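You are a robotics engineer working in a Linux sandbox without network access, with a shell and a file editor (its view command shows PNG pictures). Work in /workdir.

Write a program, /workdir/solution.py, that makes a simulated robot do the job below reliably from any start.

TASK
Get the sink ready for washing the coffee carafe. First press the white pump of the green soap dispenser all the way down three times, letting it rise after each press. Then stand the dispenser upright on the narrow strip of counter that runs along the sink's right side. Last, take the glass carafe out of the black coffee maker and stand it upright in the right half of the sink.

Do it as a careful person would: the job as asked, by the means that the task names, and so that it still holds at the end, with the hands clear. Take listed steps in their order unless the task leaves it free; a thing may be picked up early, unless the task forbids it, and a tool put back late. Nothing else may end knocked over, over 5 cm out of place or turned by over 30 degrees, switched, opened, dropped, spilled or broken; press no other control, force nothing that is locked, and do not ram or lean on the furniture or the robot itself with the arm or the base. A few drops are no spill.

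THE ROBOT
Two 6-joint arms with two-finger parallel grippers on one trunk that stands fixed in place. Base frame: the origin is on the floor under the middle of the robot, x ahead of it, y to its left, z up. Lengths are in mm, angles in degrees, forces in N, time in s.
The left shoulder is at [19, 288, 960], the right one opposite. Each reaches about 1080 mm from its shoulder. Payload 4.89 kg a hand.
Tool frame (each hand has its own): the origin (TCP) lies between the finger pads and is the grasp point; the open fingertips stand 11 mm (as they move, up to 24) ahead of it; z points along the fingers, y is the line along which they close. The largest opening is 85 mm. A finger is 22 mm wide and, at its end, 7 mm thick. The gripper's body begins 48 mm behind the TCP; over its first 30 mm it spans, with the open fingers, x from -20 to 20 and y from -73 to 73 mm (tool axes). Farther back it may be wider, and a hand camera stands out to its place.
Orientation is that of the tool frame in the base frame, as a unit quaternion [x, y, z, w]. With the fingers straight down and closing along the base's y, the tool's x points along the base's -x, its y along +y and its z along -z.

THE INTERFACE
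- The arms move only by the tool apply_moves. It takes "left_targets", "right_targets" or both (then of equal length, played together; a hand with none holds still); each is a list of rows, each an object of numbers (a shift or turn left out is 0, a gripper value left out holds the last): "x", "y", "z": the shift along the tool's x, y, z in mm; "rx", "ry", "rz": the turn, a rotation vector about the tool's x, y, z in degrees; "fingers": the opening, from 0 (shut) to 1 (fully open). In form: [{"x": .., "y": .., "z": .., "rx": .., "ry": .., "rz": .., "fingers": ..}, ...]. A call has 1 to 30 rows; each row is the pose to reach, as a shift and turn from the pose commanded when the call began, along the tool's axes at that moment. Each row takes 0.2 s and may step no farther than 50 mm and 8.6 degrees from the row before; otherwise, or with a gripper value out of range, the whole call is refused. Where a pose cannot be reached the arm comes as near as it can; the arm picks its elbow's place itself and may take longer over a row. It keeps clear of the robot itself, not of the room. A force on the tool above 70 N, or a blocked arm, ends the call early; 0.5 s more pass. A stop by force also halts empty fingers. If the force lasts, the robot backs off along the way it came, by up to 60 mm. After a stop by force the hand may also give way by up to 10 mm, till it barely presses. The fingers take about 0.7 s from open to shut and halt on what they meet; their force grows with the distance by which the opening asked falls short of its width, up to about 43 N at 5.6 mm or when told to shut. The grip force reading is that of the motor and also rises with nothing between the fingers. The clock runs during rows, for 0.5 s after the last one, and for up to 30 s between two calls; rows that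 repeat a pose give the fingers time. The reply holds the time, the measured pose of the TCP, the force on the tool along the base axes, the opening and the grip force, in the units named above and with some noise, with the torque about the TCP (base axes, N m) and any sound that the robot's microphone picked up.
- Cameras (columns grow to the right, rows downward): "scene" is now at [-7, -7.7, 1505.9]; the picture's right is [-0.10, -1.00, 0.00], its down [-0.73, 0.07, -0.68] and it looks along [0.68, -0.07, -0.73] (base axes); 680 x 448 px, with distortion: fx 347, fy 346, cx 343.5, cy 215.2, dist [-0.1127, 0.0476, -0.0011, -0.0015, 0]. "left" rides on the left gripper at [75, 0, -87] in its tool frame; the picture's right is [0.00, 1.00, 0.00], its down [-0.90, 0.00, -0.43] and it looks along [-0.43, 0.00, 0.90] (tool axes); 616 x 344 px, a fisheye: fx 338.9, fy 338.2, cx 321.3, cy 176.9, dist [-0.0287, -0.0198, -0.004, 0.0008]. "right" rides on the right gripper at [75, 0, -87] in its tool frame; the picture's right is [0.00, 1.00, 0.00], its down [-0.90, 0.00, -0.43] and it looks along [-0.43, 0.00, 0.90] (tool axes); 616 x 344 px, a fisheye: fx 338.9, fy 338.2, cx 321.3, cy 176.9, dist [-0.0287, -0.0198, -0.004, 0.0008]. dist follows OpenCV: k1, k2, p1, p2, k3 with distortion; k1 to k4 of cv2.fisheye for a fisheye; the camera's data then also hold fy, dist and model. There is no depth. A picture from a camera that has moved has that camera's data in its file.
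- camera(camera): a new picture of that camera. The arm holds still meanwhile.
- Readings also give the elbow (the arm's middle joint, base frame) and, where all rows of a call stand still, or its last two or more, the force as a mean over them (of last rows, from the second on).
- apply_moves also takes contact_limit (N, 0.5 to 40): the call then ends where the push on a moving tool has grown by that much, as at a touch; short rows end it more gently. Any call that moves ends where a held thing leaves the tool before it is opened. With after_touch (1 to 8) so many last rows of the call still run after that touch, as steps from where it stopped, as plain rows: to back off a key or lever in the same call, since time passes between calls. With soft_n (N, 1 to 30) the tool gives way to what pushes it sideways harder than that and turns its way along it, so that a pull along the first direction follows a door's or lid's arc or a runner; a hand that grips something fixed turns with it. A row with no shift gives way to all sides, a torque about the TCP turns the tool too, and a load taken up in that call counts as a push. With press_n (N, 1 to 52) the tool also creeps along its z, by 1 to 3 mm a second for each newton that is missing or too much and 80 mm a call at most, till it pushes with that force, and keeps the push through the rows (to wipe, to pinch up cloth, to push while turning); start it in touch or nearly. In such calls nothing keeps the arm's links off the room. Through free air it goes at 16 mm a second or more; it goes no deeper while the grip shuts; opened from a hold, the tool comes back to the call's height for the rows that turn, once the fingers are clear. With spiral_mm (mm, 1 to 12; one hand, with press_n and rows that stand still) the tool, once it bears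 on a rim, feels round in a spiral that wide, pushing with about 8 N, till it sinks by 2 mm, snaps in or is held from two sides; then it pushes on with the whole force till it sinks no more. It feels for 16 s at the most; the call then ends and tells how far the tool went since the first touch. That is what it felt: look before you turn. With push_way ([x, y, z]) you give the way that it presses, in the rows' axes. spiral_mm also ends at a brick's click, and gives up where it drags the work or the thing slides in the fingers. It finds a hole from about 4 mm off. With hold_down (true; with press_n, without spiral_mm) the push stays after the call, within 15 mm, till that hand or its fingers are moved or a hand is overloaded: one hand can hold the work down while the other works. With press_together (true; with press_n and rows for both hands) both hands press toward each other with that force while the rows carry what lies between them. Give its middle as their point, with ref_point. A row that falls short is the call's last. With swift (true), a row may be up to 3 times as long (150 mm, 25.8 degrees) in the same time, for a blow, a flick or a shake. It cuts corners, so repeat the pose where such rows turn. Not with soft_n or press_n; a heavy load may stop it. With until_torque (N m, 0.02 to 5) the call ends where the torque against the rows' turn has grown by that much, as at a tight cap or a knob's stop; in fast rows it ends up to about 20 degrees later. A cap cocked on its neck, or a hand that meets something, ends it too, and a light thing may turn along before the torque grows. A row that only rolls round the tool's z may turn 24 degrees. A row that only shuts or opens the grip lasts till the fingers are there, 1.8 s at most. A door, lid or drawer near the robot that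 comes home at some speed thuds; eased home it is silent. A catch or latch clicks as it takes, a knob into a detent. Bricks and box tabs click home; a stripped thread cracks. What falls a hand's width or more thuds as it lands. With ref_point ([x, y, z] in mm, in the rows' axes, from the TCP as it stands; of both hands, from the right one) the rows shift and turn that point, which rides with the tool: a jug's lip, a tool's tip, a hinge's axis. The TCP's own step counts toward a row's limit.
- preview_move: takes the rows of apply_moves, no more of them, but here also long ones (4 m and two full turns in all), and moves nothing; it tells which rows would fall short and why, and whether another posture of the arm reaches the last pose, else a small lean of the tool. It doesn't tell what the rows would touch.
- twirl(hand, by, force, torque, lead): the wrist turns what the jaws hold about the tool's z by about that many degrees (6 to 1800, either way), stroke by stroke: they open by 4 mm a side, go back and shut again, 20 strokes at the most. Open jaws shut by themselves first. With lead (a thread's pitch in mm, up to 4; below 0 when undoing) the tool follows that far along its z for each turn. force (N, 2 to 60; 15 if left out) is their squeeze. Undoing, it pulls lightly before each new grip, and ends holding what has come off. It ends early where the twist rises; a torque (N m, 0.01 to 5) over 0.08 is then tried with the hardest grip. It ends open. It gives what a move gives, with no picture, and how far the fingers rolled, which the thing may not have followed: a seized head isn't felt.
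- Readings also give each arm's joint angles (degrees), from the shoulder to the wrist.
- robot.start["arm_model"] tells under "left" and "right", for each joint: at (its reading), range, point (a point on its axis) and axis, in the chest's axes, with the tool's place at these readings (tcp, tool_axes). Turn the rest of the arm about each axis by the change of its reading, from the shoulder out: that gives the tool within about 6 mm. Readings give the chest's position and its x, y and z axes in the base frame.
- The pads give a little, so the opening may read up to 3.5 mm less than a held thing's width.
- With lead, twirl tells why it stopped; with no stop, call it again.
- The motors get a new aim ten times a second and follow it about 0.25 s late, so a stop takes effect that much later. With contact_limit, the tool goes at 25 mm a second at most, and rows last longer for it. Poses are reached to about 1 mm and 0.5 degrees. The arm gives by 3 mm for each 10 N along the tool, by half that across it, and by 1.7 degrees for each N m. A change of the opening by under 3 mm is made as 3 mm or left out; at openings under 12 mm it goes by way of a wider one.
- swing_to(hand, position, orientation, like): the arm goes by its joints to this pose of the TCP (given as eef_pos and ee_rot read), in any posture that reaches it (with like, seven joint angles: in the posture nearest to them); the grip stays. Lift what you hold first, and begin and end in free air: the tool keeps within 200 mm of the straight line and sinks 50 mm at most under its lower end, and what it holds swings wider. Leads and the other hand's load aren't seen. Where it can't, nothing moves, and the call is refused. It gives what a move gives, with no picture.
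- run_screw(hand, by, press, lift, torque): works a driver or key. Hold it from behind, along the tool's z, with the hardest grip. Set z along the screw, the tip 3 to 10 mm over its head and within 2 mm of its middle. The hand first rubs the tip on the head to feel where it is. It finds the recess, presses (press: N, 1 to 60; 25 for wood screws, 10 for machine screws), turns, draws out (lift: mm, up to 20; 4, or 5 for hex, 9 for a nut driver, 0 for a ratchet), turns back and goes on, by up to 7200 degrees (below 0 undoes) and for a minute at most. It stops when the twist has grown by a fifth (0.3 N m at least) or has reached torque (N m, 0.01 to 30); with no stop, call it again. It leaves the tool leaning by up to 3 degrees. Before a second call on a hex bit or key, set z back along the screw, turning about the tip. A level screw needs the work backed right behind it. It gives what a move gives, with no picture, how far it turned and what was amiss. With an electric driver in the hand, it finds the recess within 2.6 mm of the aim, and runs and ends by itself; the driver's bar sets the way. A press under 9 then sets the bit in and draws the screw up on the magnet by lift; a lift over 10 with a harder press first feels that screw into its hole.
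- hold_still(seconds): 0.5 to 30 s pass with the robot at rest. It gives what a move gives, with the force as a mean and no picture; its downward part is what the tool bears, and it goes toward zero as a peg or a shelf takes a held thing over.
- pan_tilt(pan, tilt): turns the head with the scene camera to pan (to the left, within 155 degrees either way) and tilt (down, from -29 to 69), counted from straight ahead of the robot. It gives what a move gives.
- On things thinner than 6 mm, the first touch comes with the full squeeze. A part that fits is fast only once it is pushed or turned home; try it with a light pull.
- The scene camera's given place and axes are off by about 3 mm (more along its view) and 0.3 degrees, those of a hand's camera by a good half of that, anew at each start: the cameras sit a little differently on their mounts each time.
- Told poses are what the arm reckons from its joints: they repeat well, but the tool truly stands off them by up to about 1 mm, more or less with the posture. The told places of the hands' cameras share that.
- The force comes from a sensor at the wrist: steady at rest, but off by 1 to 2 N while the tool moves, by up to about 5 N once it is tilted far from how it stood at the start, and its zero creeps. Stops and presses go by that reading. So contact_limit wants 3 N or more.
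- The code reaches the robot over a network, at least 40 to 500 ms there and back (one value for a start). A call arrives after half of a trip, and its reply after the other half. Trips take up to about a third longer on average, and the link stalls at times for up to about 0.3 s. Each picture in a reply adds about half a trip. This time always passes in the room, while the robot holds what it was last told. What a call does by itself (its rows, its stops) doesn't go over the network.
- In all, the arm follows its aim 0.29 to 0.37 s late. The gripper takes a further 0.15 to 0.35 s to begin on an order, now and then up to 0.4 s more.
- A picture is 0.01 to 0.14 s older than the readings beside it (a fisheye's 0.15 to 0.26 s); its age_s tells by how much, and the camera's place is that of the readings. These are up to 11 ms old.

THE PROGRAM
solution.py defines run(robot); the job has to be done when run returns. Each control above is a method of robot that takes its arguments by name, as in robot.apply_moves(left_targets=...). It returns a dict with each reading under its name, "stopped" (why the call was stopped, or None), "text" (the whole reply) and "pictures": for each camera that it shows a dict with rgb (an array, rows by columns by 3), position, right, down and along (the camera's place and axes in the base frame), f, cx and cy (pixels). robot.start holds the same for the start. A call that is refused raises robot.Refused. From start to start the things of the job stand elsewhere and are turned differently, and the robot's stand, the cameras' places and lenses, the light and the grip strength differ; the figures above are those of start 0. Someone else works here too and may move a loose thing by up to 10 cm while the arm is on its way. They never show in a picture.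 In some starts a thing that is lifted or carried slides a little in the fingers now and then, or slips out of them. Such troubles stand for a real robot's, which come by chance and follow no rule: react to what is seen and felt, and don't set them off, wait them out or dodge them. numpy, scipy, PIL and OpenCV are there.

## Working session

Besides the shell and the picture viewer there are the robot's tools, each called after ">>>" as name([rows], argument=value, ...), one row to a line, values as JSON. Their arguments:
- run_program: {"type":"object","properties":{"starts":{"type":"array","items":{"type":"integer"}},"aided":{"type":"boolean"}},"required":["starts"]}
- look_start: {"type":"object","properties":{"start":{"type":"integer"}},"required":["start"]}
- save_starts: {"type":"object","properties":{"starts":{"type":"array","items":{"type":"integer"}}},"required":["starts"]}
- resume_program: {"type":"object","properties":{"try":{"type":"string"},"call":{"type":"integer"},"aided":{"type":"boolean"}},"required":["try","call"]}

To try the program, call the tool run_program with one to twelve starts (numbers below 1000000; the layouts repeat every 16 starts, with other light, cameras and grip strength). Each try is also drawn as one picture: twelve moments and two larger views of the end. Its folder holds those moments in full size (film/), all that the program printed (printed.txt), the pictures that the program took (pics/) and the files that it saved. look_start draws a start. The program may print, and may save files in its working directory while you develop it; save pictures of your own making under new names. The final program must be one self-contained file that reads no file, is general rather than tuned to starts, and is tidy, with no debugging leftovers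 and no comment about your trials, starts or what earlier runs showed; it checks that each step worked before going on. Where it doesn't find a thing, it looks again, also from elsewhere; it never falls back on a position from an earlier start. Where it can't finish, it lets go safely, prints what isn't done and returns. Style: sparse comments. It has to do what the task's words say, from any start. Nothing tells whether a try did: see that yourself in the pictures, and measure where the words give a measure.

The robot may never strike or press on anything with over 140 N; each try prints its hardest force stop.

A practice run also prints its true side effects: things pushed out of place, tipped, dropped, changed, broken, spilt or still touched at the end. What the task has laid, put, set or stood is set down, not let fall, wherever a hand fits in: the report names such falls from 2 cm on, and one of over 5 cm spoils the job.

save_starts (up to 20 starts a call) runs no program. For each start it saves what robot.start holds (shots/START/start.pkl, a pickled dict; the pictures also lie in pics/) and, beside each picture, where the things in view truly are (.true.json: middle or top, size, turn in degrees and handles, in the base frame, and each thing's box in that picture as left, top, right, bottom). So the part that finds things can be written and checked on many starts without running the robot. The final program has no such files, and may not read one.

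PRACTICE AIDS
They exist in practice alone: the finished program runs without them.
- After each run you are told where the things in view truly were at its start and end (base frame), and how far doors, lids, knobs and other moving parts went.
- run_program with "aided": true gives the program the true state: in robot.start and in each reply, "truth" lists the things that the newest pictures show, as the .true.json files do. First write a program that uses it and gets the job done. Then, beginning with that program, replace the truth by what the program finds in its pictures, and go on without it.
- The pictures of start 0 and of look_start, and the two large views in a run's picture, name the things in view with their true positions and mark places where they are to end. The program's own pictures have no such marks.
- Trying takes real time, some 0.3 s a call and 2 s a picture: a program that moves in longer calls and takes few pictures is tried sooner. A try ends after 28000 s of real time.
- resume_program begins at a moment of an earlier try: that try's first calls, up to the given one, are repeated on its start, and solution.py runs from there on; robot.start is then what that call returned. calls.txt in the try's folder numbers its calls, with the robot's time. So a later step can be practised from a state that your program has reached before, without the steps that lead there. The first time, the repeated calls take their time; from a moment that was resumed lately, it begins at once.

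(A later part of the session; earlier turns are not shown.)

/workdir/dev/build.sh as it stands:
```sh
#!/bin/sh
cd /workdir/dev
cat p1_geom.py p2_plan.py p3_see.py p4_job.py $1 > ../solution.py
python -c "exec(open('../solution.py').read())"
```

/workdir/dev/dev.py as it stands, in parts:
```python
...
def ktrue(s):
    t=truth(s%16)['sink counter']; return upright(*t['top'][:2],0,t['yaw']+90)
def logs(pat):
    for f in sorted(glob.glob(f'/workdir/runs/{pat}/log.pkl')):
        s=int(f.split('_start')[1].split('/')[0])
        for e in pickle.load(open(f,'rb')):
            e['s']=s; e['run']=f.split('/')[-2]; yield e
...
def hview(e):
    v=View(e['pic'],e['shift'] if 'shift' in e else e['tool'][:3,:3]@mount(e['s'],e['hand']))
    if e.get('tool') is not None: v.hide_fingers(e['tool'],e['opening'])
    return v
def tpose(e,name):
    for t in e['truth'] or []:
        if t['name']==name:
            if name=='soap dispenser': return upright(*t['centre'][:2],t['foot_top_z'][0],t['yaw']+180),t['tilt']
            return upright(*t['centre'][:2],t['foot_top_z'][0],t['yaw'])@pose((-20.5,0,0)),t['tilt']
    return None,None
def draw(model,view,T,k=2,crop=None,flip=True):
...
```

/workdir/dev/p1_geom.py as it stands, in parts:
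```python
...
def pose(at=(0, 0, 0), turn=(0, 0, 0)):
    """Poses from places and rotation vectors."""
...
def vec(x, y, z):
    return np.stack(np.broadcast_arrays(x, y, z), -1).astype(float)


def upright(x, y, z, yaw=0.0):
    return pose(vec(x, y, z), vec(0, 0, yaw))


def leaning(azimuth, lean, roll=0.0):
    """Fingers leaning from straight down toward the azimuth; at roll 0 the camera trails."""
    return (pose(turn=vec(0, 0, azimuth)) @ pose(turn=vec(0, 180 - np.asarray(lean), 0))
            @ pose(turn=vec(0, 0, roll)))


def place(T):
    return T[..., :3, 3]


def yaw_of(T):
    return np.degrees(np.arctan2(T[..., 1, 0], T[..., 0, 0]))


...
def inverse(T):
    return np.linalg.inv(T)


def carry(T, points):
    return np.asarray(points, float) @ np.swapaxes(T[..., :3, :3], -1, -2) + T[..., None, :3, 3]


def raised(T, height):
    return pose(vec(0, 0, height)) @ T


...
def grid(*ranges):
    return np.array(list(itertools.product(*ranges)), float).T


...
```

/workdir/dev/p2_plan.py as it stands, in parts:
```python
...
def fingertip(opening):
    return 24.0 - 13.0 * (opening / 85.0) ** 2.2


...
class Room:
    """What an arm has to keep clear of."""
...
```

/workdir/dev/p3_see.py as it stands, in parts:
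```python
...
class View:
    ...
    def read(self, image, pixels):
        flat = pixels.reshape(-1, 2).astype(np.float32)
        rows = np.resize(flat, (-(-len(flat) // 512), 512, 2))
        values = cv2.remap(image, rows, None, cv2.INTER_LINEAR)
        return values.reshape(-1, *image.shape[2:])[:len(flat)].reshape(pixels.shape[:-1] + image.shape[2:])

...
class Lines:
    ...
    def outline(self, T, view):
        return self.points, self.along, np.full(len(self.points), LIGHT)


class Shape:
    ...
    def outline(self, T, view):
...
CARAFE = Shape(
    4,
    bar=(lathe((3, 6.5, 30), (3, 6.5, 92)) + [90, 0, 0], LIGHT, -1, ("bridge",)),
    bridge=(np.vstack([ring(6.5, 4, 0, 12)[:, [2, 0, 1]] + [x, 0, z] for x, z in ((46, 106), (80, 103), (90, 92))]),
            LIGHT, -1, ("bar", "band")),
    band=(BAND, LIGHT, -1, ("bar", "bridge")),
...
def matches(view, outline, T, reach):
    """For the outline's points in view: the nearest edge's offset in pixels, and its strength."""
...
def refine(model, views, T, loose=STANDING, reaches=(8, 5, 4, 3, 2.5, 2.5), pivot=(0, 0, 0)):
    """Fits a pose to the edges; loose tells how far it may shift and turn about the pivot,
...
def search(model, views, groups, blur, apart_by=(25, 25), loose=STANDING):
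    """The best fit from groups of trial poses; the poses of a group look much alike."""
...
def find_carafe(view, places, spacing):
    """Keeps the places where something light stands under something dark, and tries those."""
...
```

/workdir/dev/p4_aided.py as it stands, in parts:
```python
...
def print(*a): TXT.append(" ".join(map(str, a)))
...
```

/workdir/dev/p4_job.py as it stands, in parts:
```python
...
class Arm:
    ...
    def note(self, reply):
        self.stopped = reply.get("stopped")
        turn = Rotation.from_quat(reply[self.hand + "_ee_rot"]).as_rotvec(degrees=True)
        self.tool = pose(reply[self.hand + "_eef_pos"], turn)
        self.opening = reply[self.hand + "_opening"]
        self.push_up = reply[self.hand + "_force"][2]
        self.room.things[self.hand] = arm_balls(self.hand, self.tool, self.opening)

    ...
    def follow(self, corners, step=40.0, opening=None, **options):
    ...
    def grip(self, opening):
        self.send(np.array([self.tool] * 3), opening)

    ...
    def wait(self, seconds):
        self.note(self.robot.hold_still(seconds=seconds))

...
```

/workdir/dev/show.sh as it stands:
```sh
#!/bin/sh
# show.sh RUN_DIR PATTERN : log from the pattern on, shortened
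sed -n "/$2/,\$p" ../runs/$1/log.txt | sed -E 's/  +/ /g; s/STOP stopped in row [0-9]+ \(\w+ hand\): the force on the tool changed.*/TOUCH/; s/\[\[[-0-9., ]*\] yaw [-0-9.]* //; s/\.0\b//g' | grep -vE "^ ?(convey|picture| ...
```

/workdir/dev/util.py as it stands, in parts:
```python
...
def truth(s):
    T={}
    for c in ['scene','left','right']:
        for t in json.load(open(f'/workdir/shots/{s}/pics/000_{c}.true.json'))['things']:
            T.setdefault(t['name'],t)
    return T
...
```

```bash
cd /workdir/dev; grep -n "plan" ../runs/030_start203/log.txt | cut -c1-250; ./show.sh 030_start203 "plan" | head -40; echo; ./show.sh 030_start12 "plan" | tail -32
```

```text
68: plan lean 40 at [ -6.2   0.  140.4] goal [100.  -3. 910.] yaw -0.0 merit 46.0 48.0 way gap 26 slack 16 (0.7s)
 plan lean 40 at [ -6.2 0. 140.4] goal [100. -3. 910.] yaw -0 merit 46 48 way gap 26 slack 16 (0.7s)
 #43 t 82.1 l n11 cl - at [923.3 8.3 954.5] F [ 0.2 0.2 -0.8] o 64 
 again q 0.42 shift [ 0. -0.4 0. ]
 still_there dispenser True [964.4 -22.2 760. ] -39 K [ 67.1 201.8 760. ] yaw 6.4 tilt 0 [760, 897]] (0.1s)
 #45 t 86.6 l n17 cl 6 at [959.5 -18.6 900.1] F [ 0.1 0.2 -0.5] o 64 
 again q 0.49 shift [ 0.6 -0.8 0. ]
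 still_there dispenser True [965. -23. 760.] -35 K [ 68.1 201.6 760. ] yaw 10 tilt 0 [760, 897]] (0.1s)
 #47 t 88.8 l n3 cl - at [959.5 -18.5 900.2] F [ 0.3 -0.1 -0.4] o 30.7 
 take dispenser True [965. -23. 760.] -35 K [ 68.1 201.6 760. ] yaw 10 tilt 0 [760, 897]] (0.3s)
 #48 t 92.3 l n14 cl 10 at [960.5 -19.2 954.7] F [ 0.7 -0.4 -4. ] o 30.1 tilt 0 [800, 938]] 
 #49 t 94.9 l n23 cl - at [ 899.5 -35.2 1135.7] F [ 0.6 1. -0.7] o 0 tilt 90 [757, 812]] STOP stopped in row 10 (left hand): the held thing left the tool; the commanded p
 #50 t 96.3 l n3 cl - at [ 899.5 -35.2 1135.7] F [ 0.5 1. -0.9] o 0 tilt 90 [757, 812]] 
 deliver [ 36.7 149.9 759.3] yaw 31.2 (0.0s)
 #51 t 98.5 l n3 cl - at [ 899.5 -35.2 1135.8] F [ 0.4 1.3 -0.4] o 64.3 
 #52 t 102.6 l n17 cl 10 at [ 855.4 -24.3 1188.7] F [ 0.3 0.9 -0.7] o 64.3 
 release dispenser None [906.1 -37.3 759.3] -14 K [ 36.7 149.9 759.3] yaw 31.2 tilt 90 [757, 812]] (0.0s)
 #53 t 105.8 l n12 cl - at [ 786.3 -5.1 1024.4] F [ 0.1 -0.1 0. ] o 85.1 
 find q 0.18 (0.6s)
 find q 0.26 (1.1s)
 glimpse dispenser False [906.1 -37.3 759.3] -14 K [ 37.1 150. 759.3] yaw 31.2 tilt 90 [757, 812]] (1.1s)
 #56 t 111.9 l n16 cl - at [ 865.7 113.3 1000.1] F [ 0.4 -0.6 -1.2] o 85.1 
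 find q 0.23 (0.6s)
 find q 0.44 (1.3s)
 glimpse dispenser False [906.1 -37.3 759.3] -14 K [ 37. 150. 759.3] yaw 31.2 tilt 90 [757, 812]] (1.3s)
 #59 t 117.3 l n12 cl - at [ 836.8 188.4 1142.7] F [-0.1 -0.4 0. ] o 85.1 
 find q 0.24 (0.8s)
 find q 0.33 (1.0s)
 glimpse dispenser False [906.1 -37.3 759.3] -14 K [ 37. 150. 759.3] yaw 31.2 tilt 90 [757, 812]] (1.0s)
 #62 t 122.6 l n12 cl - at [ 934.9 358.6 1097.9] F [ 0.6 -0.1 -0.4] o 85.1 
 find q 0.32 (0.4s)
 find q 0.32 (1.0s)
 glimpse dispenser False [906.1 -37.3 759.3] -14 K [ 37. 150. 759.3] yaw 31.2 tilt 90 [757, 812]] (1.0s)
 #65 t 129.5 l n22 cl - at [ 653.9 -152.8 1153.4] F [ 0.4 1.2 -0.1] o 85.1 
 find q 0.24 (0.8s)
 find q 0.27 (1.0s)
 glimpse dispenser False [906.1 -37.3 759.3] -14 K [ 37. 150. 759.3] yaw 31.2 tilt 90 [757, 812]] (1.0s)
 #68 t 135.1 l n14 cl - at [842.7 -9.5 999.5] F [0.1 0.4 0.2] o 85.1 
 find q 0.19 (0.9s)
 find q 0.32 (1.1s)
 glimpse dispenser False [906.1 -37.3 759.3] -14 K [ 37. 150. 759.3] yaw 31.2 tilt 90 [757, 812]] (1.1s)

 #46 t 107.5 l n3 cl - at [892.5 67.3 900.6] F [-0.5 -0.6 -0.9] o 30.5 
 take dispenser True [896.2 73. 760. ] -117 K [-48.6 213.2 760. ] yaw -71.8 tilt 0 [760, 897]] (0.8s)
 #47 t 111.4 l n14 cl 10 at [893.3 68.2 954.4] F [-0.5 -0.4 -3.9] o 30.5 tilt 0 [814, 951]] 
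 #48 t 117 l n23 cl - at [ 813.5 -157.8 1105.3] F [-0.9 -0.8 -4.8] o 30.5 tilt 0 [965, 1102]] 
 #49 t 118.5 l n0 cl - at [ 813.5 -157.8 1105.4] F [-0.8 -0.8 -4.5] o 30.5 tilt 0 [965, 1102]] 
 #50 t 122.2 l n14 cl 4 at [ 813.7 -157.3 1071. ] F [-0.4 -0.3 -4.9] o 30.5 tilt 0 [930, 1068]] 
 #51 t 125.2 l n13 cl 4 at [ 813. -157.9 1050.6] F [-0.4 -1. -4.1] o 30.5 tilt 0 [910, 1047]] TOUCH
 #52 t 126.9 l n3 cl - at [ 813.1 -157.9 1050.8] F [-0.5 -1. -5.4] o 30.5 tilt 0 [910, 1047]] 
 roll_upright 1050.4484683585226 (0.0s)
 #53 t 128.8 l n0 cl - at [ 813.1 -157.9 1050.8] F [-0.5 -1.2 -5.1] o 30.5 tilt 0 [910, 1047]] 
 #54 t 130.4 l n3 cl - at [ 813.2 -157.9 1050.6] F [-0.5 -1.1 -3.4] o 30.5 tilt 0 [910, 1047]] 
 #55 t 132.3 l n0 cl - at [ 813.1 -157.9 1050.6] F [-0.4 -1. -3.2] o 30.5 tilt 0 [910, 1047]] 
 #56 t 133.9 l n3 cl - at [ 813. -158. 1050.6] F [-0.1 -1.5 0.1] o 30.5 tilt 0 [910, 1047]] 
 #57 t 135.8 l n0 cl - at [ 812.9 -158. 1050.6] F [-0.1 -1.6 0.3] o 30.5 tilt 0 [910, 1047]] 
 unload True (0.0s)
 deliver [ 60. -3. 910.] yaw -120 (0.1s)
 #58 t 137.8 l n3 cl - at [ 813.1 -158. 1050.6] F [-0.5 -1.3 -2.2] o 33.3 tilt 0 [910, 1047]] 
 #59 t 140.1 l n3 cl - at [ 813.1 -158. 1050.6] F [-0.1 -1.3 -2.4] o 64.1 tilt 0 [910, 1047]] 
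 #60 t 144.5 l n17 cl 10 at [ 768. -162. 1101.9] F [-1. -1.5 -2.8] o 64.1 
 release dispenser None [ 820.1 -156.6 910. ] -165 K [ 60. -3. 910.] yaw -120 tilt 0 [910, 1047]] (0.0s)
 #61 t 151 l n25 cl - at [ 780.1 -6. 1150.1] F [ 1.3 -1.5 0.2] o 85.1 
 find q 0.62 (0.5s)
 locate dispenser None [ 817.3 -156.6 910. ] -168 K [ 58.1 -5.4 910. ] yaw -123.4 tilt 0 [910, 1047]] (1.1s)
shift dispenser None [ 817.3 -156.6 910. ] -168 K [ 58.1 -5.4 910. ] yaw -123.4 tilt 0 [910, 1047]] (2.9s)
 #63 t 155.9 l n14 cl - at [ 704.4 -281.5 1112.9] F [ 2.6 -0.1 -0.3] o 85.1 
 find q 0.65 (0.6s)
 locate carafe None [ 730.9 -466.2 942. ] -161 K [ 216. -285.7 942. ] yaw -115.9 tilt 0 [942, 1053]] (0.6s)
 #65 t 161.9 l n17 cl - at [ 526.7 285.6 1193.7] F [ 0.8 0. -0.5] o 85.1 
 #66 t 166.2 l n16 cl - at [ 400.1 699.6 1252.6] F [ 0.7 -0.9 0.7] o 85.1 
 #67 t 173.1 r n26 cl - at [ 594.2 -373. 1142.8] F [-1.4 0.5 0.2] o 85.1 
 find q 0.72 (0.6s)
 locate carafe None [ 730.6 -468.1 942. ] 138 K [ 217. -288.2 942. ] yaw -177.1 tilt 0 [942, 1053]] (1.3s)
```

View /workdir/runs/030_start203/film.png

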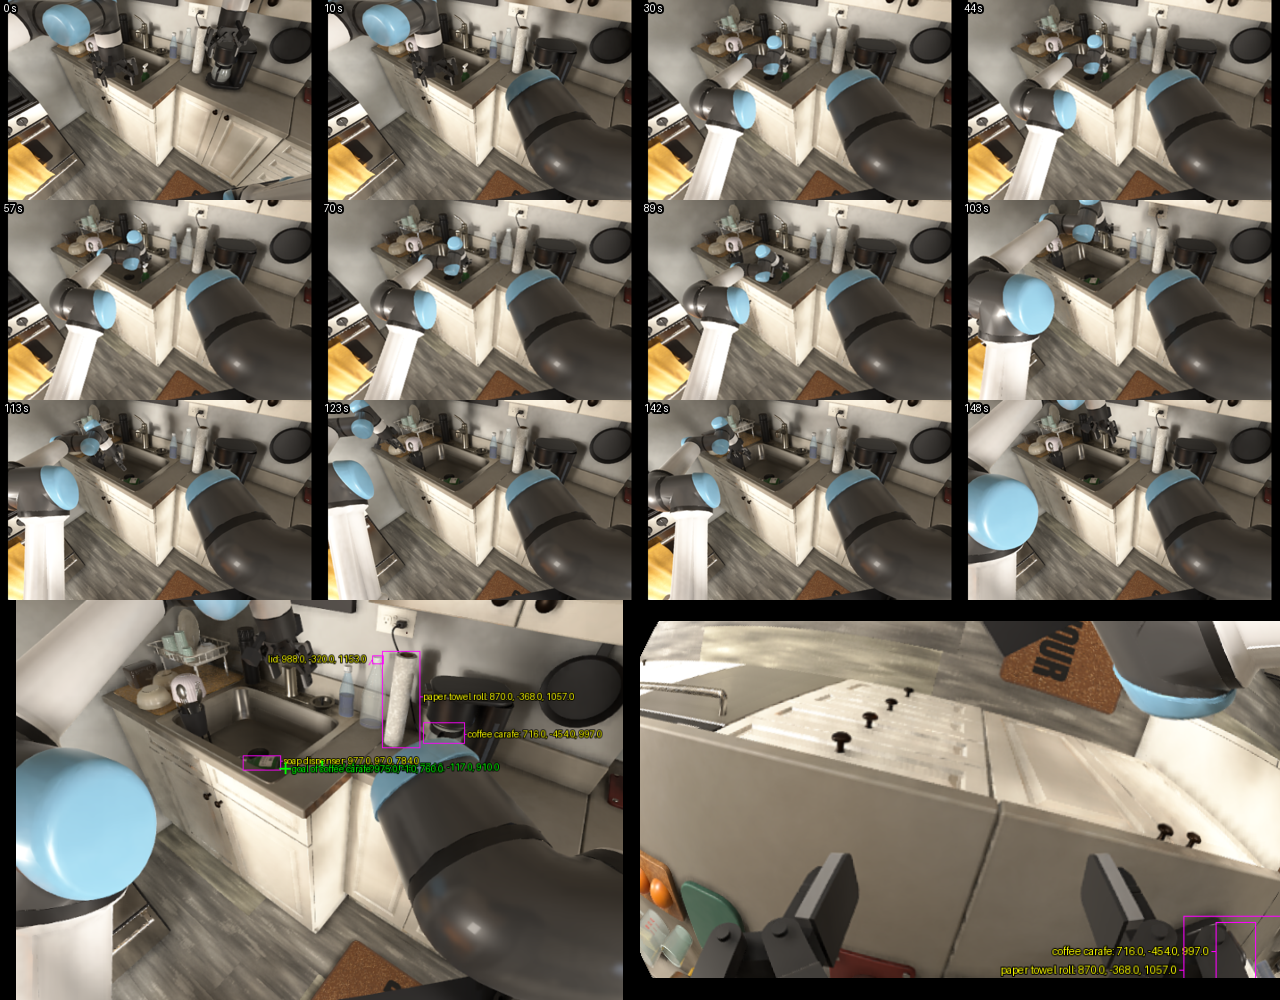

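```bash
cd /workdir/dev; cat p5_debug.py; cat > t26.py <<'E'
from dev import *
E=[e for e in logs('030_start12')]
print([ (i,e['hand'],e.get('tag')) for i,e in enumerate(E)][-5:], E[-1].keys())
E
python t26.py
```

```text
import pickle, time, traceback
TXT, LOG, STATE = [], [], {}
def tilt_of(T): return np.degrees(np.arccos(np.clip(T[..., 2, 2], -1, 1)))
def say(*a): TXT.append(" ".join(map(str, a)))
def kpose(job, T):
    D = inverse(job.room.kitchen) @ T
    return f"{place(D)} yaw {yaw_of(D):.1f}"
def wrap(cls, name, after=None):
    f = getattr(cls, name)
    def g(self, *a, **k):
        STATE["d"] = STATE.get("d", 0) + 1
        t = time.process_time()
        if cls is Job: STATE["tag"] = name; STATE["job"] = self
        try: r = f(self, *a, **k)
        finally: STATE["d"] -= 1
        say(" " * STATE["d"] + name, after(self, r, *a) if after else r, f"({time.process_time() - t:.1f}s)")
        return r
    setattr(cls, name, g)
def truth_of(name):
    t = STATE.get("truth", {}).get(name)
    return "" if t is None else f"[{t['centre']} yaw {t.get('yaw')} tilt {t.get('tilt')} {t.get('foot_top_z', t.get('now'))}]"
NAMES = {"dispenser": "soap dispenser", "carafe": "coffee carafe"}
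def seen(job, r, thing, *a):
    return f"{thing.name} {r} " + ("" if thing.pose is None else f"{place(thing.pose)} {yaw_of(thing.pose):.0f} K {kpose(job, thing.pose)} {truth_of(NAMES[thing.name])}")
for n in ("locate", "still_there", "take", "shift", "glimpse", "release"): wrap(Job, n, seen)
wrap(Job, "touch_down"); wrap(Job, "unload"); wrap(Job, "deliver", lambda j, r, *a: kpose(j, r))
wrap(Job, "roll_upright")
wrap(Job, "survey", lambda j, r: f"K {place(j.room.kitchen)} {yaw_of(j.room.kitchen):.1f} M {kpose(j, j.room.machine)} mount {j.arm.mount_error}")
wrap(Job, "press"); wrap(Job, "pump"); wrap(Job, "convey")
def planned(j, r, thing, tried):
    if r is None: return None
    g, goal, way = r
    m = lambda T: j.room.merit(j.arm.hand, [T[None]], thing.opening, ignore=[thing.name], enough=99)[0].round()
    T = eased([thing.way_out()[-1] @ g, *way], 10)
    gap, slack = j.room.clearance(j.arm.hand, T, thing.widths[1], thing.load(g), [thing.name])
    return f"lean {180 - tilt_of(g):.0f} at {place(g)} goal {kpose(j, goal)} merit {m(thing.pose @ g)} {m(goal @ g)} way gap {gap.min():.0f} slack {slack.min():.0f}"
wrap(Job, "plan", planned)
_fih = find_held_carafe
def find_held_carafe(*a):
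    r = _fih(*a); say("      in hand q %.2f angle %.1f slide" % (r[1], -turn_of(inverse(a[1]) @ r[0])[1]), carry(inverse(r[0]) @ a[1], [a[2]])[0] - a[2], truth_of("coffee carafe")); return r
wrap(Room, "route", lambda s, r, *a: None if r is None else len(r))
for c in (Dispenser, Carafe): wrap(c, "find", lambda s, r, *a: f"q {r[1]:.2f}")
_again = find_again
def find_again(*a):
    r = _again(*a); say("      again q %.2f shift %s" % (r[1], place(r[0]) - place(a[2]))); return r
_fk, _fm = find_kitchen, find_machine
def find_kitchen(*a):
    r = _fk(*a); say("      kitchen q %.2f" % r[1]); return r
def find_machine(*a):
    r = _fm(*a); say("      machine q %.2f" % r[1]); return r
_view = Arm.view
def view(self, picture=None):
    v = _view(self, picture)
    LOG.append(dict(n=len(LOG), hand=self.hand, pic=v.picture, truth=STATE.get("last"), tool=self.tool, opening=self.opening, tag=STATE.get("tag", "start"), shift=self.tool[:3, :3] @ self.mount_error))
    say("      picture", len(LOG) - 1)
    return v
Arm.view = view
class Spy:
    def __init__(self, robot): self.r = robot; self.start = robot.start; self.Refused = robot.Refused; self.keys = set(); self.n = 0
    def __getattr__(self, name):
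        def call(**k):
            r = getattr(self.r, name)(**k); self.n += 1
            STATE["last"] = r.get("truth")
            for t in r.get("truth") or []: STATE.setdefault("truth", {})[t["name"]] = t
            for key in r:
                if key not in self.keys: self.keys.add(key); STATE.setdefault("keys", []).append(key)
            if name in ("apply_moves", "hold_still"):
                h = "right" if "right_targets" in k else "left" if "left_targets" in k or "job" not in STATE else STATE["job"].arm.hand
                extra = [l for l in r["text"].split("\n") if not l.startswith(("left", "right", "t:", "chest", "head", "stopped"))]
                job = STATE.get("job"); tr = ""
                if job and job.held: tr = truth_of(NAMES[job.held.name])
                if STATE.get("tag") in ("press", "still_there") and r[h + "_opening"] < 3: tr = truth_of("soap dispenser pump").split("None ")[-1]
                say(f"        #{self.n} t {r['t']} {h[0]} n{len(k.get(h + '_targets', []))} cl {k.get('contact_limit', '-')} at {np.array(r[h + '_eef_pos'])} F {np.array(r[h + '_force'])} o {r[h + '_opening']}", tr, ("STOP " + r["stopped"][:110]) if r["stopped"] else "", extra or "")
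            return r
        return call
_run = run
def run(robot):
    np.set_printoptions(precision=1, suppress=True)
    try: _run(Spy(robot))
    except Exception: say(traceback.format_exc()); print(traceback.format_exc()[-600:])
    finally:
        say(STATE.get("keys"))
        open("log.txt", "w").write("\n".join(TXT) + "\n")
        pickle.dump(LOG, open("log.pkl", "wb"))
[(10, 'left', 'still_there'), (11, 'left', 'still_there'), (12, 'left', 'locate'), (13, 'left', 'locate'), (14, 'right', 'locate')] dict_keys(['n', 'hand', 'pic', 'truth', 'tool', 'opening', 'tag', 'shift', 's', 'run'])
```

```bash
cd /workdir/dev; cat > slides.py <<'E'
import glob,re
for f in sorted(glob.glob('/workdir/runs/*/log.txt')):
    L=open(f).read().split('\n')
    if any('!! inject' in l for l in L): continue
    out=[]; base=None
    for l in L:
        m=re.search(r'take dispenser True .*\[(\d+), (\d+)\]\]',l)
        z=re.search(r'#(\d+) t\s+([\d.]+) .* at \[\s*(\S+)\s+(\S+)\s+(\S+?)\s*\].* o\s+([\d.]+)(?:.*tilt (\d+) \[(\d+), (\d+)\])?',l)
        if z: last=z
        if m: base=float(last[5])-int(m[1]); out.append('|')
        elif 'release' in l or 'deliver' in l: base=None
        elif z and base is not None and z[8]:
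            out.append((round(float(z[5])-int(z[8])-base),float(z[6]),int(z[7])))
    big=[o for o in out if o!='|' and (abs(o[0])>2 or o[2]>2)]
    if out: print(f.split('/')[-2], 'ok' if not big else out[:9])
E
python slides.py | cut -c1-230 | awk '{ if ($2=="ok") n++; else print } END {print n, "without slide"}'
```

```text
 without slide
```

```bash
cd /workdir/dev; ls ../runs | awk -F_ '{print $1}' | uniq -c | tr '\n' ' '; grep -m3 -A3 "take dispenser" ../runs/030_start203/log.txt | cut -c1-250; ls ../runs/006*/log.txt | head -3;  grep -m12 "" ../runs/006_start0/log.txt | cut -c1-200
```

```text
      1 002       1 003       1 004       1 005       8 006       3 007       8 008       7 009      12 010       1 011       1 012       1 013       1 014       1 015       1 016       1 017       5 018       1 019       8 020       1 021       2 022       1 023       1 024       2 025       3 026       8 027       1 028       1 029       5 030  take dispenser True [965. -23. 760.] -35 K [ 68.1 201.6 760. ] yaw 10.0 [[964.0, -22.0, 829.0] yaw 145.0 tilt 0 [760.0, 897.0]] (0.3s)
        #48 t 92.3 l n14 cl 10 at [960.5 -19.2 954.7] F [ 0.7 -0.4 -4. ] o 30.1 [[964.0, -22.0, 869.0] yaw 149.0 tilt 0 [800.0, 938.0]]  
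  convey True (0.0s)
        #49 t 94.9 l n23 cl - at [ 899.5  -35.2 1135.7] F [ 0.6  1.  -0.7] o 0.0 [[975.0, 98.0, 784.0] yaw 164.0 tilt 90 [757.0, 812.0]] STOP stopped in row 10 (left hand): the held thing left the tool; the commanded pose is now the measured one ['he
../runs/006_start0/log.txt
../runs/006_start1/log.txt
../runs/006_start11/log.txt
   dispenser [941.0, 96.0, 828.0] 78.0 0 -0.0
press lean 20.0 merit 30.0
   dispenser [941.0, 96.0, 828.0] 78.0 0 -0.0
   dispenser [941.0, 96.0, 828.0] 78.0 0 -0.0
  press [-0.  -0.2 -9.8] [-0.5  0.1 10.2] 8.9
  press [  0.1  -0.2 -10.9] [-0.4  0.4 11.5] 10.2
  press [ -0.2  -0.4 -12.4] [-0.2  0.4 12.8] 11.5
  press [ -0.1  -0.4 -13.5] [-0.4  0.4 13.9] 12.6
  press [ -0.1  -0.4 -13.9] [-0.7  0.7 15.9] 13.0
   dispenser [941.0, 96.0, 829.0] 78.0 0 0.5
  press [ -0.   -0.  -13.9] [-0.2  0.6 14. ] 13.0
  press [ -0.   -0.  -13.9] [-0.4  0.7 16.1] 13.0
```

```bash
cd /workdir/dev; cat > t26.py <<'E'
from dev import *
E=[e for e in logs('030_start12')]
e=E[13]; v=hview(e); T,_=tpose(e,'coffee carafe'); K=ktrue(12)
M=K@upright(219,-280,910,118)
x, y = grid(range(-30, 31, 4), range(-30, 31, 4))
F,q=find_carafe(v, carry(M, vec(x, y, 32)), 4)
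print(place(inverse(K)@F),yaw_of(inverse(K)@F),q, place(inverse(K)@T), 'cam K', carry(inverse(K),[v.position]))
T2,q2=refine(CARAFE,[v],T); print(place(inverse(K)@T2),yaw_of(inverse(K)@T2),q2)
turned = F @ upright(0, 0, 0, np.arange(0, 360, 6))
print([(int(yaw_of(inverse(K)@U)),round((matches(v, CARAFE.outline(U, v), U, 3)[3] - 0.25).sum())) for U in turned])
cv2.imwrite('o.png',np.hstack([draw(CARAFE,v,F,3,(600,700)),draw(CARAFE,v,T2,3,(600,700))])[...,::-1])
E
python t26.py
```

```text
[ 216.5 -277.4  942. ] -116.01696330922812 0.6611759642443562 [ 217.8 -278.2  942. ] cam K [[ -27.7 -100.6 1122.1]]
[ 216.4 -277.5  942. ] -178.31466969092023 0.6459913320341322
[(-116, 118), (-110, 102), (-104, 94), (-98, 105), (-92, 98), (-86, 103), (-80, 105), (-74, 90), (-68, 104), (-62, 98), (-56, 100), (-50, 96), (-44, 92), (-38, 94), (-32, 98), (-26, 92), (-20, 98), (-14, 92), (-8, 89), (-2, 97), (3, 71), (9, 85), (15, 88), (21, 87), (27, 101), (33, 87), (39, 97), (45, 95), (51, 97), (57, 97), (63, 90), (69, 96), (75, 97), (81, 95), (87, 92), (93, 86), (99, 95), (105, 90), (111, 87), (117, 77), (123, 85), (129, 89), (135, 87), (141, 88), (147, 91), (153, 92), (159, 93), (165, 77), (171, 92), (177, 111), (-176, 103), (-170, 117), (-164, 119), (-158, 106), (-152, 105), (-146, 96), (-140, 100), (-134, 97), (-128, 103), (-122, 117)]
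```

View /workdir/dev/o.png

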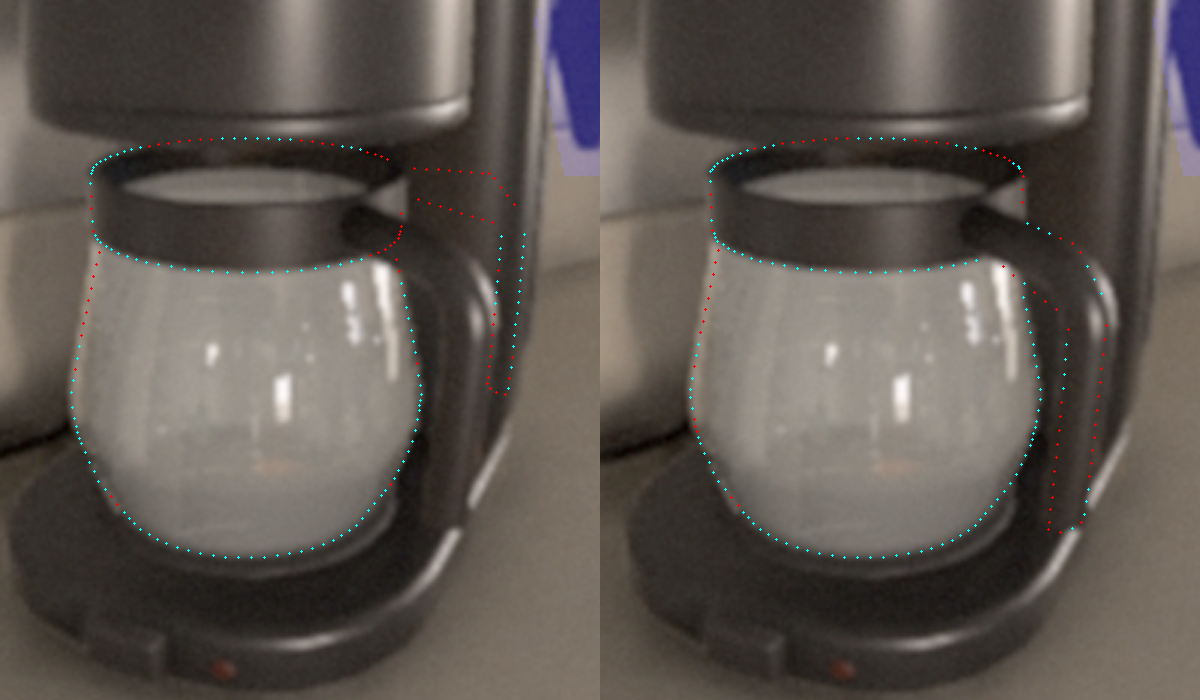

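```bash
cd /workdir/dev; cat > slides.py <<'E'
import glob,re
for f in sorted(glob.glob('/workdir/runs/*/log.txt')):
    L=open(f).read().split('\n')
    if any('!! inject' in l for l in L): continue
    for name in ('dispenser','carafe'):
        out=[]; base=None
        for l in L:
            z=re.search(r'#(\d+) t\s+([\d.]+) .* at \[\s*(\S+)\s+(\S+)\s+(\S+?)\s*\].* o\s+([\d.]+)(?:.*tilt (\d+) \[([\d.]+), ([\d.]+)\])?',l)
            if z: last=z
            m=re.search(r'take '+name+r' True \[\s*\S+\s+\S+\s+([\d.]+)',l)
            if m: base=float(last[5])-float(m[1]); t0=float(last[2]); out.append('|')
            elif 'release' in l or 'deliver' in l: base=None
            elif z and base is not None:
                if z[8]: out.append((round(float(z[2])-t0),round(float(z[5])-float(z[8])-base),float(z[6]),int(z[7])))
                elif 'STOP' in l: out.append((round(float(z[2])-t0),round(float(z[5])-(910 if name=='dispenser' else 760)-base),float(z[6]),0))
        big=[o for o in out if o!='|' and (abs(o[1])>5 or o[3]>4)]
        if out: print(f.split('/')[-2], name, 'ok' if not big else out[:8])
E
python slides.py | cut -c1-230 | awk '{ if ($3=="ok") n[$2]++; else print } END {for (k in n) print n[k], k, "without slide"}'; grep -il "left the tool" ../runs/*/log.txt; for d in ../runs/027*; do echo $d $(ls $d/pics/*left.png | wc -l); done
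```

```text
007_start11 dispenser ['|', (3, -19, 30.8, 0), (9, -19, 30.8, 1), (12, -19, 30.8, 1), (15, -19, 30.8, 0), (17, -19, 64.4, 0)]
007_start11 carafe ['|', (4, -10, 14.0, 1), (8, -9, 14.0, 0), (13, -8, 14.0, 1), (17, -10, 14.0, 0), (21, -9, 14.0, 0), (23, -10, 14.0, 0), (25, -160, 45.2, 0)]
007_start13 dispenser ['|', (3, -20, 30.3, 0), (7, -18, 30.3, 0), (11, -17, 30.3, 0), (14, -18, 30.3, 0), (15, -18, 63.9, 0)]
007_start13 carafe ['|', (4, -9, 13.6, 0), (8, -9, 13.6, 0), (13, 0, 13.6, 3), (17, 24, 13.6, 13), (20, 23, 13.6, 12), (24, -5, 13.6, 0), (26, -155, 45.2, 0)]
007_start4 dispenser ['|', (3, -20, 30.4, 0), (8, -20, 30.4, 0), (12, -20, 30.4, 0), (15, -20, 30.4, 0), (17, -20, 64.0, 0)]
007_start4 carafe ['|', (4, -9, 14.0, 0), (9, -8, 14.0, 0), (13, -9, 14.0, 0), (18, -8, 14.0, 0), (22, -8, 14.0, 0), (24, -9, 14.0, 0), (26, -159, 45.2, 0)]
008_start16 dispenser ['|', (3, -19, 30.7, 1), (9, -18, 30.7, 1), (13, -19, 30.7, 0), (16, -19, 30.7, 1), (18, -18, 64.4, 0)]
008_start16 carafe ['|', (5, -8, 13.9, 0), (9, -8, 13.9, 0), (15, -8, 13.9, 0), (19, -8, 13.9, 0), (24, -8, 13.9, 0), (27, -9, 13.9, 0), (29, -159, 45.2, 0)]
008_start17 dispenser ['|', (3, -19, 30.8, 0), (7, -19, 30.8, 1), (11, -19, 30.8, 0), (15, -19, 30.8, 0), (18, -19, 30.8, 0), (20, -19, 64.4, 0)]
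008_start17 carafe ['|', (5, -4, 14.0, 2), (9, -4, 14.0, 2), (14, -2, 14.0, 3), (19, -1, 14.0, 3), (23, 0, 14.0, 4), (25, -6, 14.0, 1), (28, -9, 14.0, 0)]
008_start18 dispenser ['|', (3, -20, 30.8, 0), (8, -17, 30.4, 1), (12, -17, 30.4, 0), (14, -18, 30.4, 1), (16, -18, 64.4, 0)]
008_start18 carafe ['|', (4, 0, 13.7, 4), (9, 0, 13.7, 4), (13, 1, 13.7, 4), (17, 7, 13.7, 6), (22, 7, 13.7, 7), (25, 7, 13.7, 6), (27, 6, 13.7, 6)]
008_start19 dispenser ['|', (3, -18, 30.7, 1), (8, -18, 30.7, 2), (12, -19, 30.7, 2), (14, -19, 30.7, 2), (16, -19, 63.9, 0)]
008_start19 carafe ['|', (4, -9, 13.6, 0), (9, 0, 13.6, 4), (14, 1, 13.6, 4), (19, 7, 13.6, 7), (22, 7, 13.6, 7), (24, 6, 13.6, 6), (27, -10, 13.6, 0)]
008_start21 dispenser ['|', (3, -20, 30.8, 0), (8, -20, 30.8, 1), (12, -20, 30.8, 1), (15, -20, 30.8, 1), (17, -20, 63.9, 0)]
008_start21 carafe ['|', (4, -8, 13.6, 0), (9, -8, 13.6, 0), (13, -8, 13.6, 0), (18, -8, 13.6, 0), (22, -7, 13.6, 0), (24, -9, 13.6, 0), (27, -159, 45.3, 0)]
008_start22 dispenser ['|', (3, -20, 30.7, 1), (8, -21, 30.7, 0), (12, -20, 30.7, 0), (14, -20, 30.7, 0), (16, -20, 64.3, 0)]
008_start22 carafe ['|', (4, -7, 14.1, 0), (8, -8, 14.1, 0), (13, -6, 14.1, 1), (17, -8, 14.1, 0), (22, -7, 14.1, 0), (25, -7, 14.1, 0), (28, -8, 14.1, 0)]
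008_start23 dispenser ['|', (3, -20, 30.8, 0), (9, -19, 30.8, 0), (13, -19, 30.8, 0), (16, -20, 30.8, 0), (18, -20, 64.4, 0)]
008_start23 carafe ['|', (5, -10, 13.7, 0), (9, -10, 13.7, 0), (14, -8, 13.7, 1), (19, -8, 13.7, 1), (24, -9, 13.7, 0), (26, -10, 13.7, 0), (28, -160, 45.2, 0)]
008_start24 dispenser ['|', (3, -19, 30.8, 1), (8, -15, 30.4, 0), (12, -15, 30.4, 0), (13, -14, 30.4, 0), (15, -14, 30.4, 0), (16, -14, 64.4, 0)]
008_start24 carafe ['|', (4, -9, 14.0, 0), (8, -8, 14.0, 1), (14, -7, 14.0, 1), (20, -3, 14.0, 3), (23, -2, 14.0, 3), (25, -3, 14.0, 2), (27, -10, 14.0, 0)]
009_start10 dispenser ['|', (3, -19, 30.8, 0), (8, -18, 30.8, 0), (12, -18, 30.8, 0), (15, -19, 30.8, 0), (17, -19, 64.4, 0)]
009_start10 carafe ['|', (4, -9, 13.6, 0), (9, -9, 13.6, 0), (14, -6, 13.6, 1), (20, -7, 13.6, 1), (24, -6, 13.6, 1), (26, -9, 13.6, 0), (28, -159, 45.2, 0)]
009_start12 dispenser ['|', (3, -20, 30.8, 0), (7, -19, 30.8, 1), (11, -20, 30.8, 0), (16, -20, 30.8, 0), (18, -20, 30.8, 0), (20, -20, 64.4, 0)]
009_start12 carafe ['|', (5, -9, 14.0, 0), (9, -9, 14.0, 0), (14, -8, 14.0, 0), (20, -8, 14.0, 1), (24, -8, 14.0, 1), (27, -10, 14.0, 0), (29, -160, 45.1, 0)]
009_start15 dispenser ['|', (3, -19, 30.8, 0), (6, -18, 30.8, 1), (10, -19, 30.8, 1), (13, -19, 30.8, 0), (16, -19, 30.8, 1), (18, -19, 64.4, 0)]
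009_start15 carafe ['|', (4, 1, 13.7, 0), (8, 1, 13.7, 0), (13, 2, 13.7, 1), (18, 8, 13.7, 3), (22, 7, 13.7, 2), (23, 2, 13.7, 0), (24, 2, 13.7, 0)]
009_start30 dispenser ['|', (3, -18, 30.4, 0), (8, -18, 30.4, 0), (12, -18, 30.4, 0), (15, -18, 30.4, 0), (17, -18, 63.9, 0)]
009_start30 carafe ['|', (4, 33, 13.9, 17), (9, 33, 13.9, 16), (14, 32, 13.6, 14), (18, 33, 13.6, 14), (22, 32, 13.6, 14), (24, 32, 13.6, 14), (26, -132, 45.3, 0)]
009_start6 dispenser ['|', (3, -19, 30.9, 0), (8, -15, 30.4, 1), (12, -8, 30.0, 0), (14, -8, 30.0, 0), (16, -8, 30.0, 0), (18, -8, 64.5, 0)]
009_start6 carafe ['|', (5, -9, 13.7, 0), (9, -8, 13.7, 0), (14, -8, 13.7, 0), (18, -3, 13.7, 2), (23, 5, 13.7, 5), (27, 5, 13.7, 5), (29, 2, 13.7, 5)]
009_start8 dispenser ['|', (3, -19, 30.8, 0), (8, -16, 30.8, 0), (12, -16, 30.8, 0), (14, -17, 30.8, 0), (16, -17, 64.0, 0)]
009_start8 carafe ['|', (4, -11, 13.7, 0), (9, -10, 13.7, 0), (13, -10, 13.7, 0), (18, -10, 13.7, 0), (22, -9, 13.7, 0), (26, -9, 13.7, 0), (29, -10, 13.7, 0)]
009_start9 dispenser ['|', (3, -20, 30.8, 1), (8, -20, 30.8, 0), (12, -20, 30.8, 1), (14, -20, 30.8, 0), (16, -20, 64.4, 0)]
009_start9 carafe ['|', (4, -9, 13.6, 0), (8, -9, 13.6, 0), (14, -9, 13.6, 0), (18, -8, 13.6, 0), (22, -9, 13.6, 0), (24, -9, 13.6, 0), (26, -159, 44.8, 0)]
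010_start100 dispenser ['|', (16, -17, 30.4, 0)]
010_start101 dispenser ['|', (15, -19, 30.4, 0), '|', (12, -19, 30.8, 0)]
010_start101 carafe ['|', (25, -10, 13.6, 0)]
010_start102 dispenser ['|', (14, -20, 30.9, 0)]
010_start102 carafe ['|', (27, -11, 13.6, 0)]
010_start103 dispenser ['|', (15, -19, 30.8, 0)]
010_start103 carafe ['|', (26, -5, 13.6, 0), (27, -10, 13.6, 0)]
010_start104 dispenser ['|', (14, -19, 30.8, 0)]
010_start104 carafe ['|', (26, -8, 14.0, 0)]
010_start105 dispenser ['|', (14, -18, 30.7, 0)]
010_start105 carafe ['|', (25, -9, 13.7, 0)]
010_start106 dispenser ['|', (15, -21, 30.8, 0)]
010_start106 carafe ['|', (26, -9, 13.6, 0)]
010_start107 dispenser ['|', (16, -20, 30.8, 0)]
010_start108 dispenser ['|', (16, -17, 30.8, 0)]
010_start108 carafe ['|', (22, 24, 14.0, 0), (23, 24, 14.0, 0)]
010_start109 dispenser ['|', (14, -19, 30.4, 0)]
010_start109 carafe ['|', (25, -9, 13.9, 0)]
010_start110 dispenser ['|', (15, -16, 30.4, 0), (16, -16, 30.4, 0)]
010_start111 dispenser ['|', (17, -19, 30.9, 0)]
010_start111 carafe ['|', (22, 17, 13.7, 0), (23, 17, 13.7, 0)]
011_start101 carafe ['|', (4, 15, 13.6, 9), (9, 16, 13.6, 10), (14, 16, 13.6, 9), (18, 16, 13.6, 9), (22, 16, 13.6, 10), (24, 16, 13.6, 10), (25, 15, 13.6, 9)]
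022_start203 dispenser ['|', (4, 12, 30.1, 0), (9, 14, 30.1, 0), (10, 14, 30.1, 0), (14, 13, 30.1, 0), (15, 13, 30.1, 0), (17, 13, 30.1, 0), (18, 13, 30.1, 0)]
022_start203 carafe ['|', (5, 1, 14.1, 0), (9, 1, 14.1, 0), (14, 0, 14.1, 0), (19, 68, 14.1, 31), (20, 68, 14.1, 31), (22, 68, 14.1, 31), (23, 68, 14.1, 31)]
022_start206 carafe ['|', (5, -1, 14.0, 0), (10, 0, 14.0, 0), (15, 16, 13.6, 6), (20, 16, 13.6, 6), (21, 16, 13.6, 6), (26, 16, 13.6, 6), (28, 14, 13.6, 6)]
030_start203 dispenser ['|', (4, 14, 30.1, 0), (6, 238, 0.0, 90), (8, 238, 0.0, 90)]
6 dispenser without slide
6 carafe without slide
../runs/025_start50/log.txt
../runs/030_start203/log.txt
../runs/027_start208 21
../runs/027_start209 18
../runs/027_start210 21
../runs/027_start211 18
../runs/027_start212 18
../runs/027_start213 20
../runs/027_start214 23
../runs/027_start215 19
```

```bash
cd /workdir/dev; cat probe5.py; grep -n "plan\|take disp" ../runs/030_start214/log.txt | cut -c1-200; sed -n '/plan/,/take disp/p' ../runs/030_start214/log.txt | head -14 | cut -c1-170; python - <<'E'
from dev import *
print(truth(6)['soap dispenser'], truth(6).get('soap dispenser pump'))
E
```

```text
def _run(robot):
    job = Job.__new__(Job); job.robot = robot; room = job.room = Room(); STATE["job"] = job
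    arm = job.arm = Arm.__new__(Arm); arm.robot, arm.hand, arm.room = robot, "left", room
    arm.note(robot.start); arm.mount_error = np.array(MOUNT)
    room.kitchen = upright(774, -117, 0, -45)
    thing = job.held = job.carafe = Carafe(room)
    H, lean = handle_grips()
    goal = room.kitchen @ upright(120, 205, 760, 160)
    grip = H[apart(goal @ H, arm.tool)[1].argmin()]
    put = goal @ grip
    arm.follow([raised(put, 100)], 5)
    job.touch_down(place(put)[2])
    job.roll_upright(thing, grip, put)
    job.unload(place(put)[2])
    thing.settle(goal, False); job.release(thing)
63: plan lean 0 at [ -0.    0.  138.7] goal [100.  -3. 910.] yaw 110.0 merit 76.0 52.0 way gap 26 slack 54 (1.2s)
74: take dispenser True [643.8 619.4 760. ] 121 K [113.8 206.6 760. ] yaw 121.0 [[643.0, 620.0, 829.0] yaw -58.0 tilt 0 [760.0, 897.0]] (1.0s)
109: plan lean 45 at [92.5 -0.  75.5] goal [ 60. 224. 760.] yaw 120.0 merit 29.0 35.0 way gap 22 slack 17 (2.2s)
 plan lean 0 at [ -0.    0.  138.7] goal [100.  -3. 910.] yaw 110.0 merit 76.0 52.0 way gap 26 slack 54 (1.2s)
  route 4 (0.7s)
        #38 t 75.7 l n16 cl - at [642.6 619.3 968.8] F [ 0.2 -0.3  0.4] o 64.4   
      picture 10
      again q 0.87 shift [0.8 0.5 0. ]
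  still_there dispenser True [643.3 619.9 760. ] 122 K [113.3 207.1 760. ] yaw 121.9 [[643.0, 620.0, 828.0] yaw -58.0 tilt 0 [760.0, 897.0]] (0.1s)
        #40 t 80.3 l n17 cl 6 at [643.6 619.8 898.9] F [ 0.2 -0.2  0.3] o 64.4   
      picture 11
      again q 0.63 shift [ 0.5 -0.5  0. ]
  still_there dispenser True [643.8 619.4 760. ] 121 K [113.8 206.6 760. ] yaw 121.0 [[643.0, 620.0, 828.0] yaw -58.0 tilt 0 [760.0, 897.0]] (0.1s)
        #42 t 82.5 l n3 cl - at [643.6 619.8 899.1] F [-0.1 -0.1  0.5] o 30.8   
 take dispenser True [643.8 619.4 760. ] 121 K [113.8 206.6 760. ] yaw 121.0 [[643.0, 620.0, 829.0] yaw -58.0 tilt 0 [760.0, 897.0]] (1.0s)
 plan lean 45 at [92.5 -0.  75.5] goal [ 60. 224. 760.] yaw 120.0 merit 29.0 35.0 way gap 22 slack 17 (2.2s)
  route 1 (0.0s)
{'name': 'soap dispenser', 'centre': [642.0, 620.0, 828.0], 'size': [78.0, 50.0, 137.0], 'yaw': -58.0, 'tilt': 0, 'foot_top_z': [760.0, 897.0], 'box': [253, 155, 276, 190]} {'name': 'soap dispenser pump', 'centre': [637.0, 628.0, 918.0], 'handles': [[642.0, 620.0, 925.0]], 'moves': 'slides', 'axis': [0.0, 0.0, -1.0], 'now': -0.0, 'shut_open': [0.0, 13.0], 'box': [248, 148, 263, 157]}
```

```bash
cd /workdir/dev; cat > probe6.py <<'E'


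def run(robot):
    np.set_printoptions(precision=1, suppress=True)
    room = Room(); arm = Arm.__new__(Arm); arm.robot, arm.hand, arm.room = robot, "left", room
    arm.note(robot.start); arm.mount_error = np.zeros(3)
    def true():
        t = [t for t in robot.camera(camera="left")["truth"] if t["name"] == "soap dispenser"][0]
        return upright(*t["centre"][:2], 760, t["yaw"] + 180), t
    D, t = true()
    print("az now", yaw_of(inverse(D) @ arm.tool @ pose(turn=(0, 180, 0))), t["centre"], t["yaw"])
    for az, lean, o in PROBES:
        G = lambda z: D @ pose((0, 0, z)) @ leaning(az, lean) @ pose((-11 * (lean > 0), 0, -fingertip(o)))
        arm.follow([raised(arm.tool, 80)], 10); arm.grip(o)
        arm.follow([raised(G(116), 80)], 20); arm.follow([G(118)], 8, contact_limit=4)
        arm.follow([G(85)], 1.5, contact_limit=3.5); arm.wait(0.6)
        corner = carry(inverse(D) @ arm.tool, [[11 * (lean > 0), 0, fingertip(o)]])[0]
        t = true()[1]
        print(az, lean, "opening", arm.opening, "corner", corner, "push", arm.push_up, t["centre"], t["yaw"], t["tilt"])
PROBES = [(180, 0, 35), (180, 0, 42), (180, 0, 48), (180, 25, 35)]
E
./build.sh probe6.py
```

```text
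(no output)
```

>>> resume_program(try="030_start214", call=40, aided=true)

```text
start 214: the program ran to its end; ended at 150 s after 29 calls; force stops 0; side effects: hand soap pump is still touched; picture: runs/031_start214/film.png
truly, at the start (base frame, mm): soap dispenser pump middle [637.0, 628.0, 918.0], slid to -0.0 (shut 0.0, open 13.0); soap dispenser middle [642.0, 620.0, 828.0], turned -58.0 degrees; sink counter top [530.0, 415.0, 910.0], turned -90.0 degrees; coffee carafe middle [727.0, 135.0, 997.0], turned -177.0 degrees; kitchen sink top [590.0, 639.0, 760.0], turned -90.0 degrees; coffee maker lid middle [765.0, 106.0, 1161.0], turned to -0.0 degrees (shut 0.0, open 58.0); lid middle [825.0, 422.0, 1153.0], turned -75.0 degrees; paper towel roll middle [775.0, 305.0, 1057.0], turned -90.0 degrees; lid middle [830.0, 535.0, 1096.0], turned -80.0 degrees; soap refill bottle middle [825.0, 422.0, 1034.0], turned -75.0 degrees; drip coffee maker middle [763.0, 107.0, 1032.0], turned -152.0 degrees
truly, at the end (base frame, mm): soap dispenser pump middle [638.0, 629.0, 916.0], slid to 2.1 (shut 0.0, open 13.0); soap dispenser middle [643.0, 620.0, 829.0], turned -58.0 degrees; sink counter top [530.0, 415.0, 910.0], turned -90.0 degrees; coffee carafe middle [727.0, 135.0, 997.0], turned -177.0 degrees; kitchen sink top [590.0, 639.0, 760.0], turned -90.0 degrees; sink stopper middle [832.0, 650.0, 932.0], turned -90.0 degrees; dish soap bottle middle [830.0, 535.0, 1007.0], turned -80.0 degrees; soap refill bottle middle [825.0, 422.0, 1034.0], turned -75.0 degrees; lid middle [830.0, 535.0, 1096.0], turned -80.0 degrees; faucet lever middle [832.0, 837.0, 1125.0], turned to -0.0 degrees (shut 0.0, open 28.0); lid middle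 [825.0, 422.0, 1153.0], turned -75.0 degrees; paper towel roll middle [775.0, 305.0, 1057.0], turned -90.0 degrees; fork middle [441.0, 970.0, 941.0], turned 138.0 degrees; cutlery caddy middle [470.0, 1000.0, 855.0], turned -90.0 degrees; coffee maker switch middle [711.0, 206.0, 927.0], turned to -0.0 degrees (shut 0.0, open 14.0); drip coffee maker cord middle [846.0, 282.0, 1055.0]
truly, parts that move: soap dispenser pump slides from 0 (shut) to 13 (open) mm: -0 at the start, -0 to 13 on the way, 2.1 at the end; coffee maker lid turns from 0 (shut) to 58 (open) degrees: -0 at the start, -0 to -0 on the way, -0 at the end; faucet lever turns from 0 (shut) to 28 (open) degrees: -0 at the start, -0 to -0 on the way, -0 at the end; coffee maker switch turns from 0 (shut) to 14 (open) degrees: -0 at the start, -0 to -0 on the way, -0 at the end
az now -179.89791745276924 [643.0, 620.0, 828.0] -58.0
180 0 opening 35.6 corner [ 0.4  0.3 94.1] push 1.3 [643.0, 620.0, 829.0] -58.0 0
180 0 opening 42.4 corner [ 0.1  0.5 93.3] push 2.6 [643.0, 620.0, 828.0] -58.0 0
180 0 opening 48.9 corner [ 0.1 -0.1 94.3] push 2.6 [643.0, 620.0, 829.0] -58.0 0
180 25 opening 34.9 corner [ 0.7 -0.2 99.1] push 3.4 [643.0, 620.0, 829.0] -58.0 0
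```

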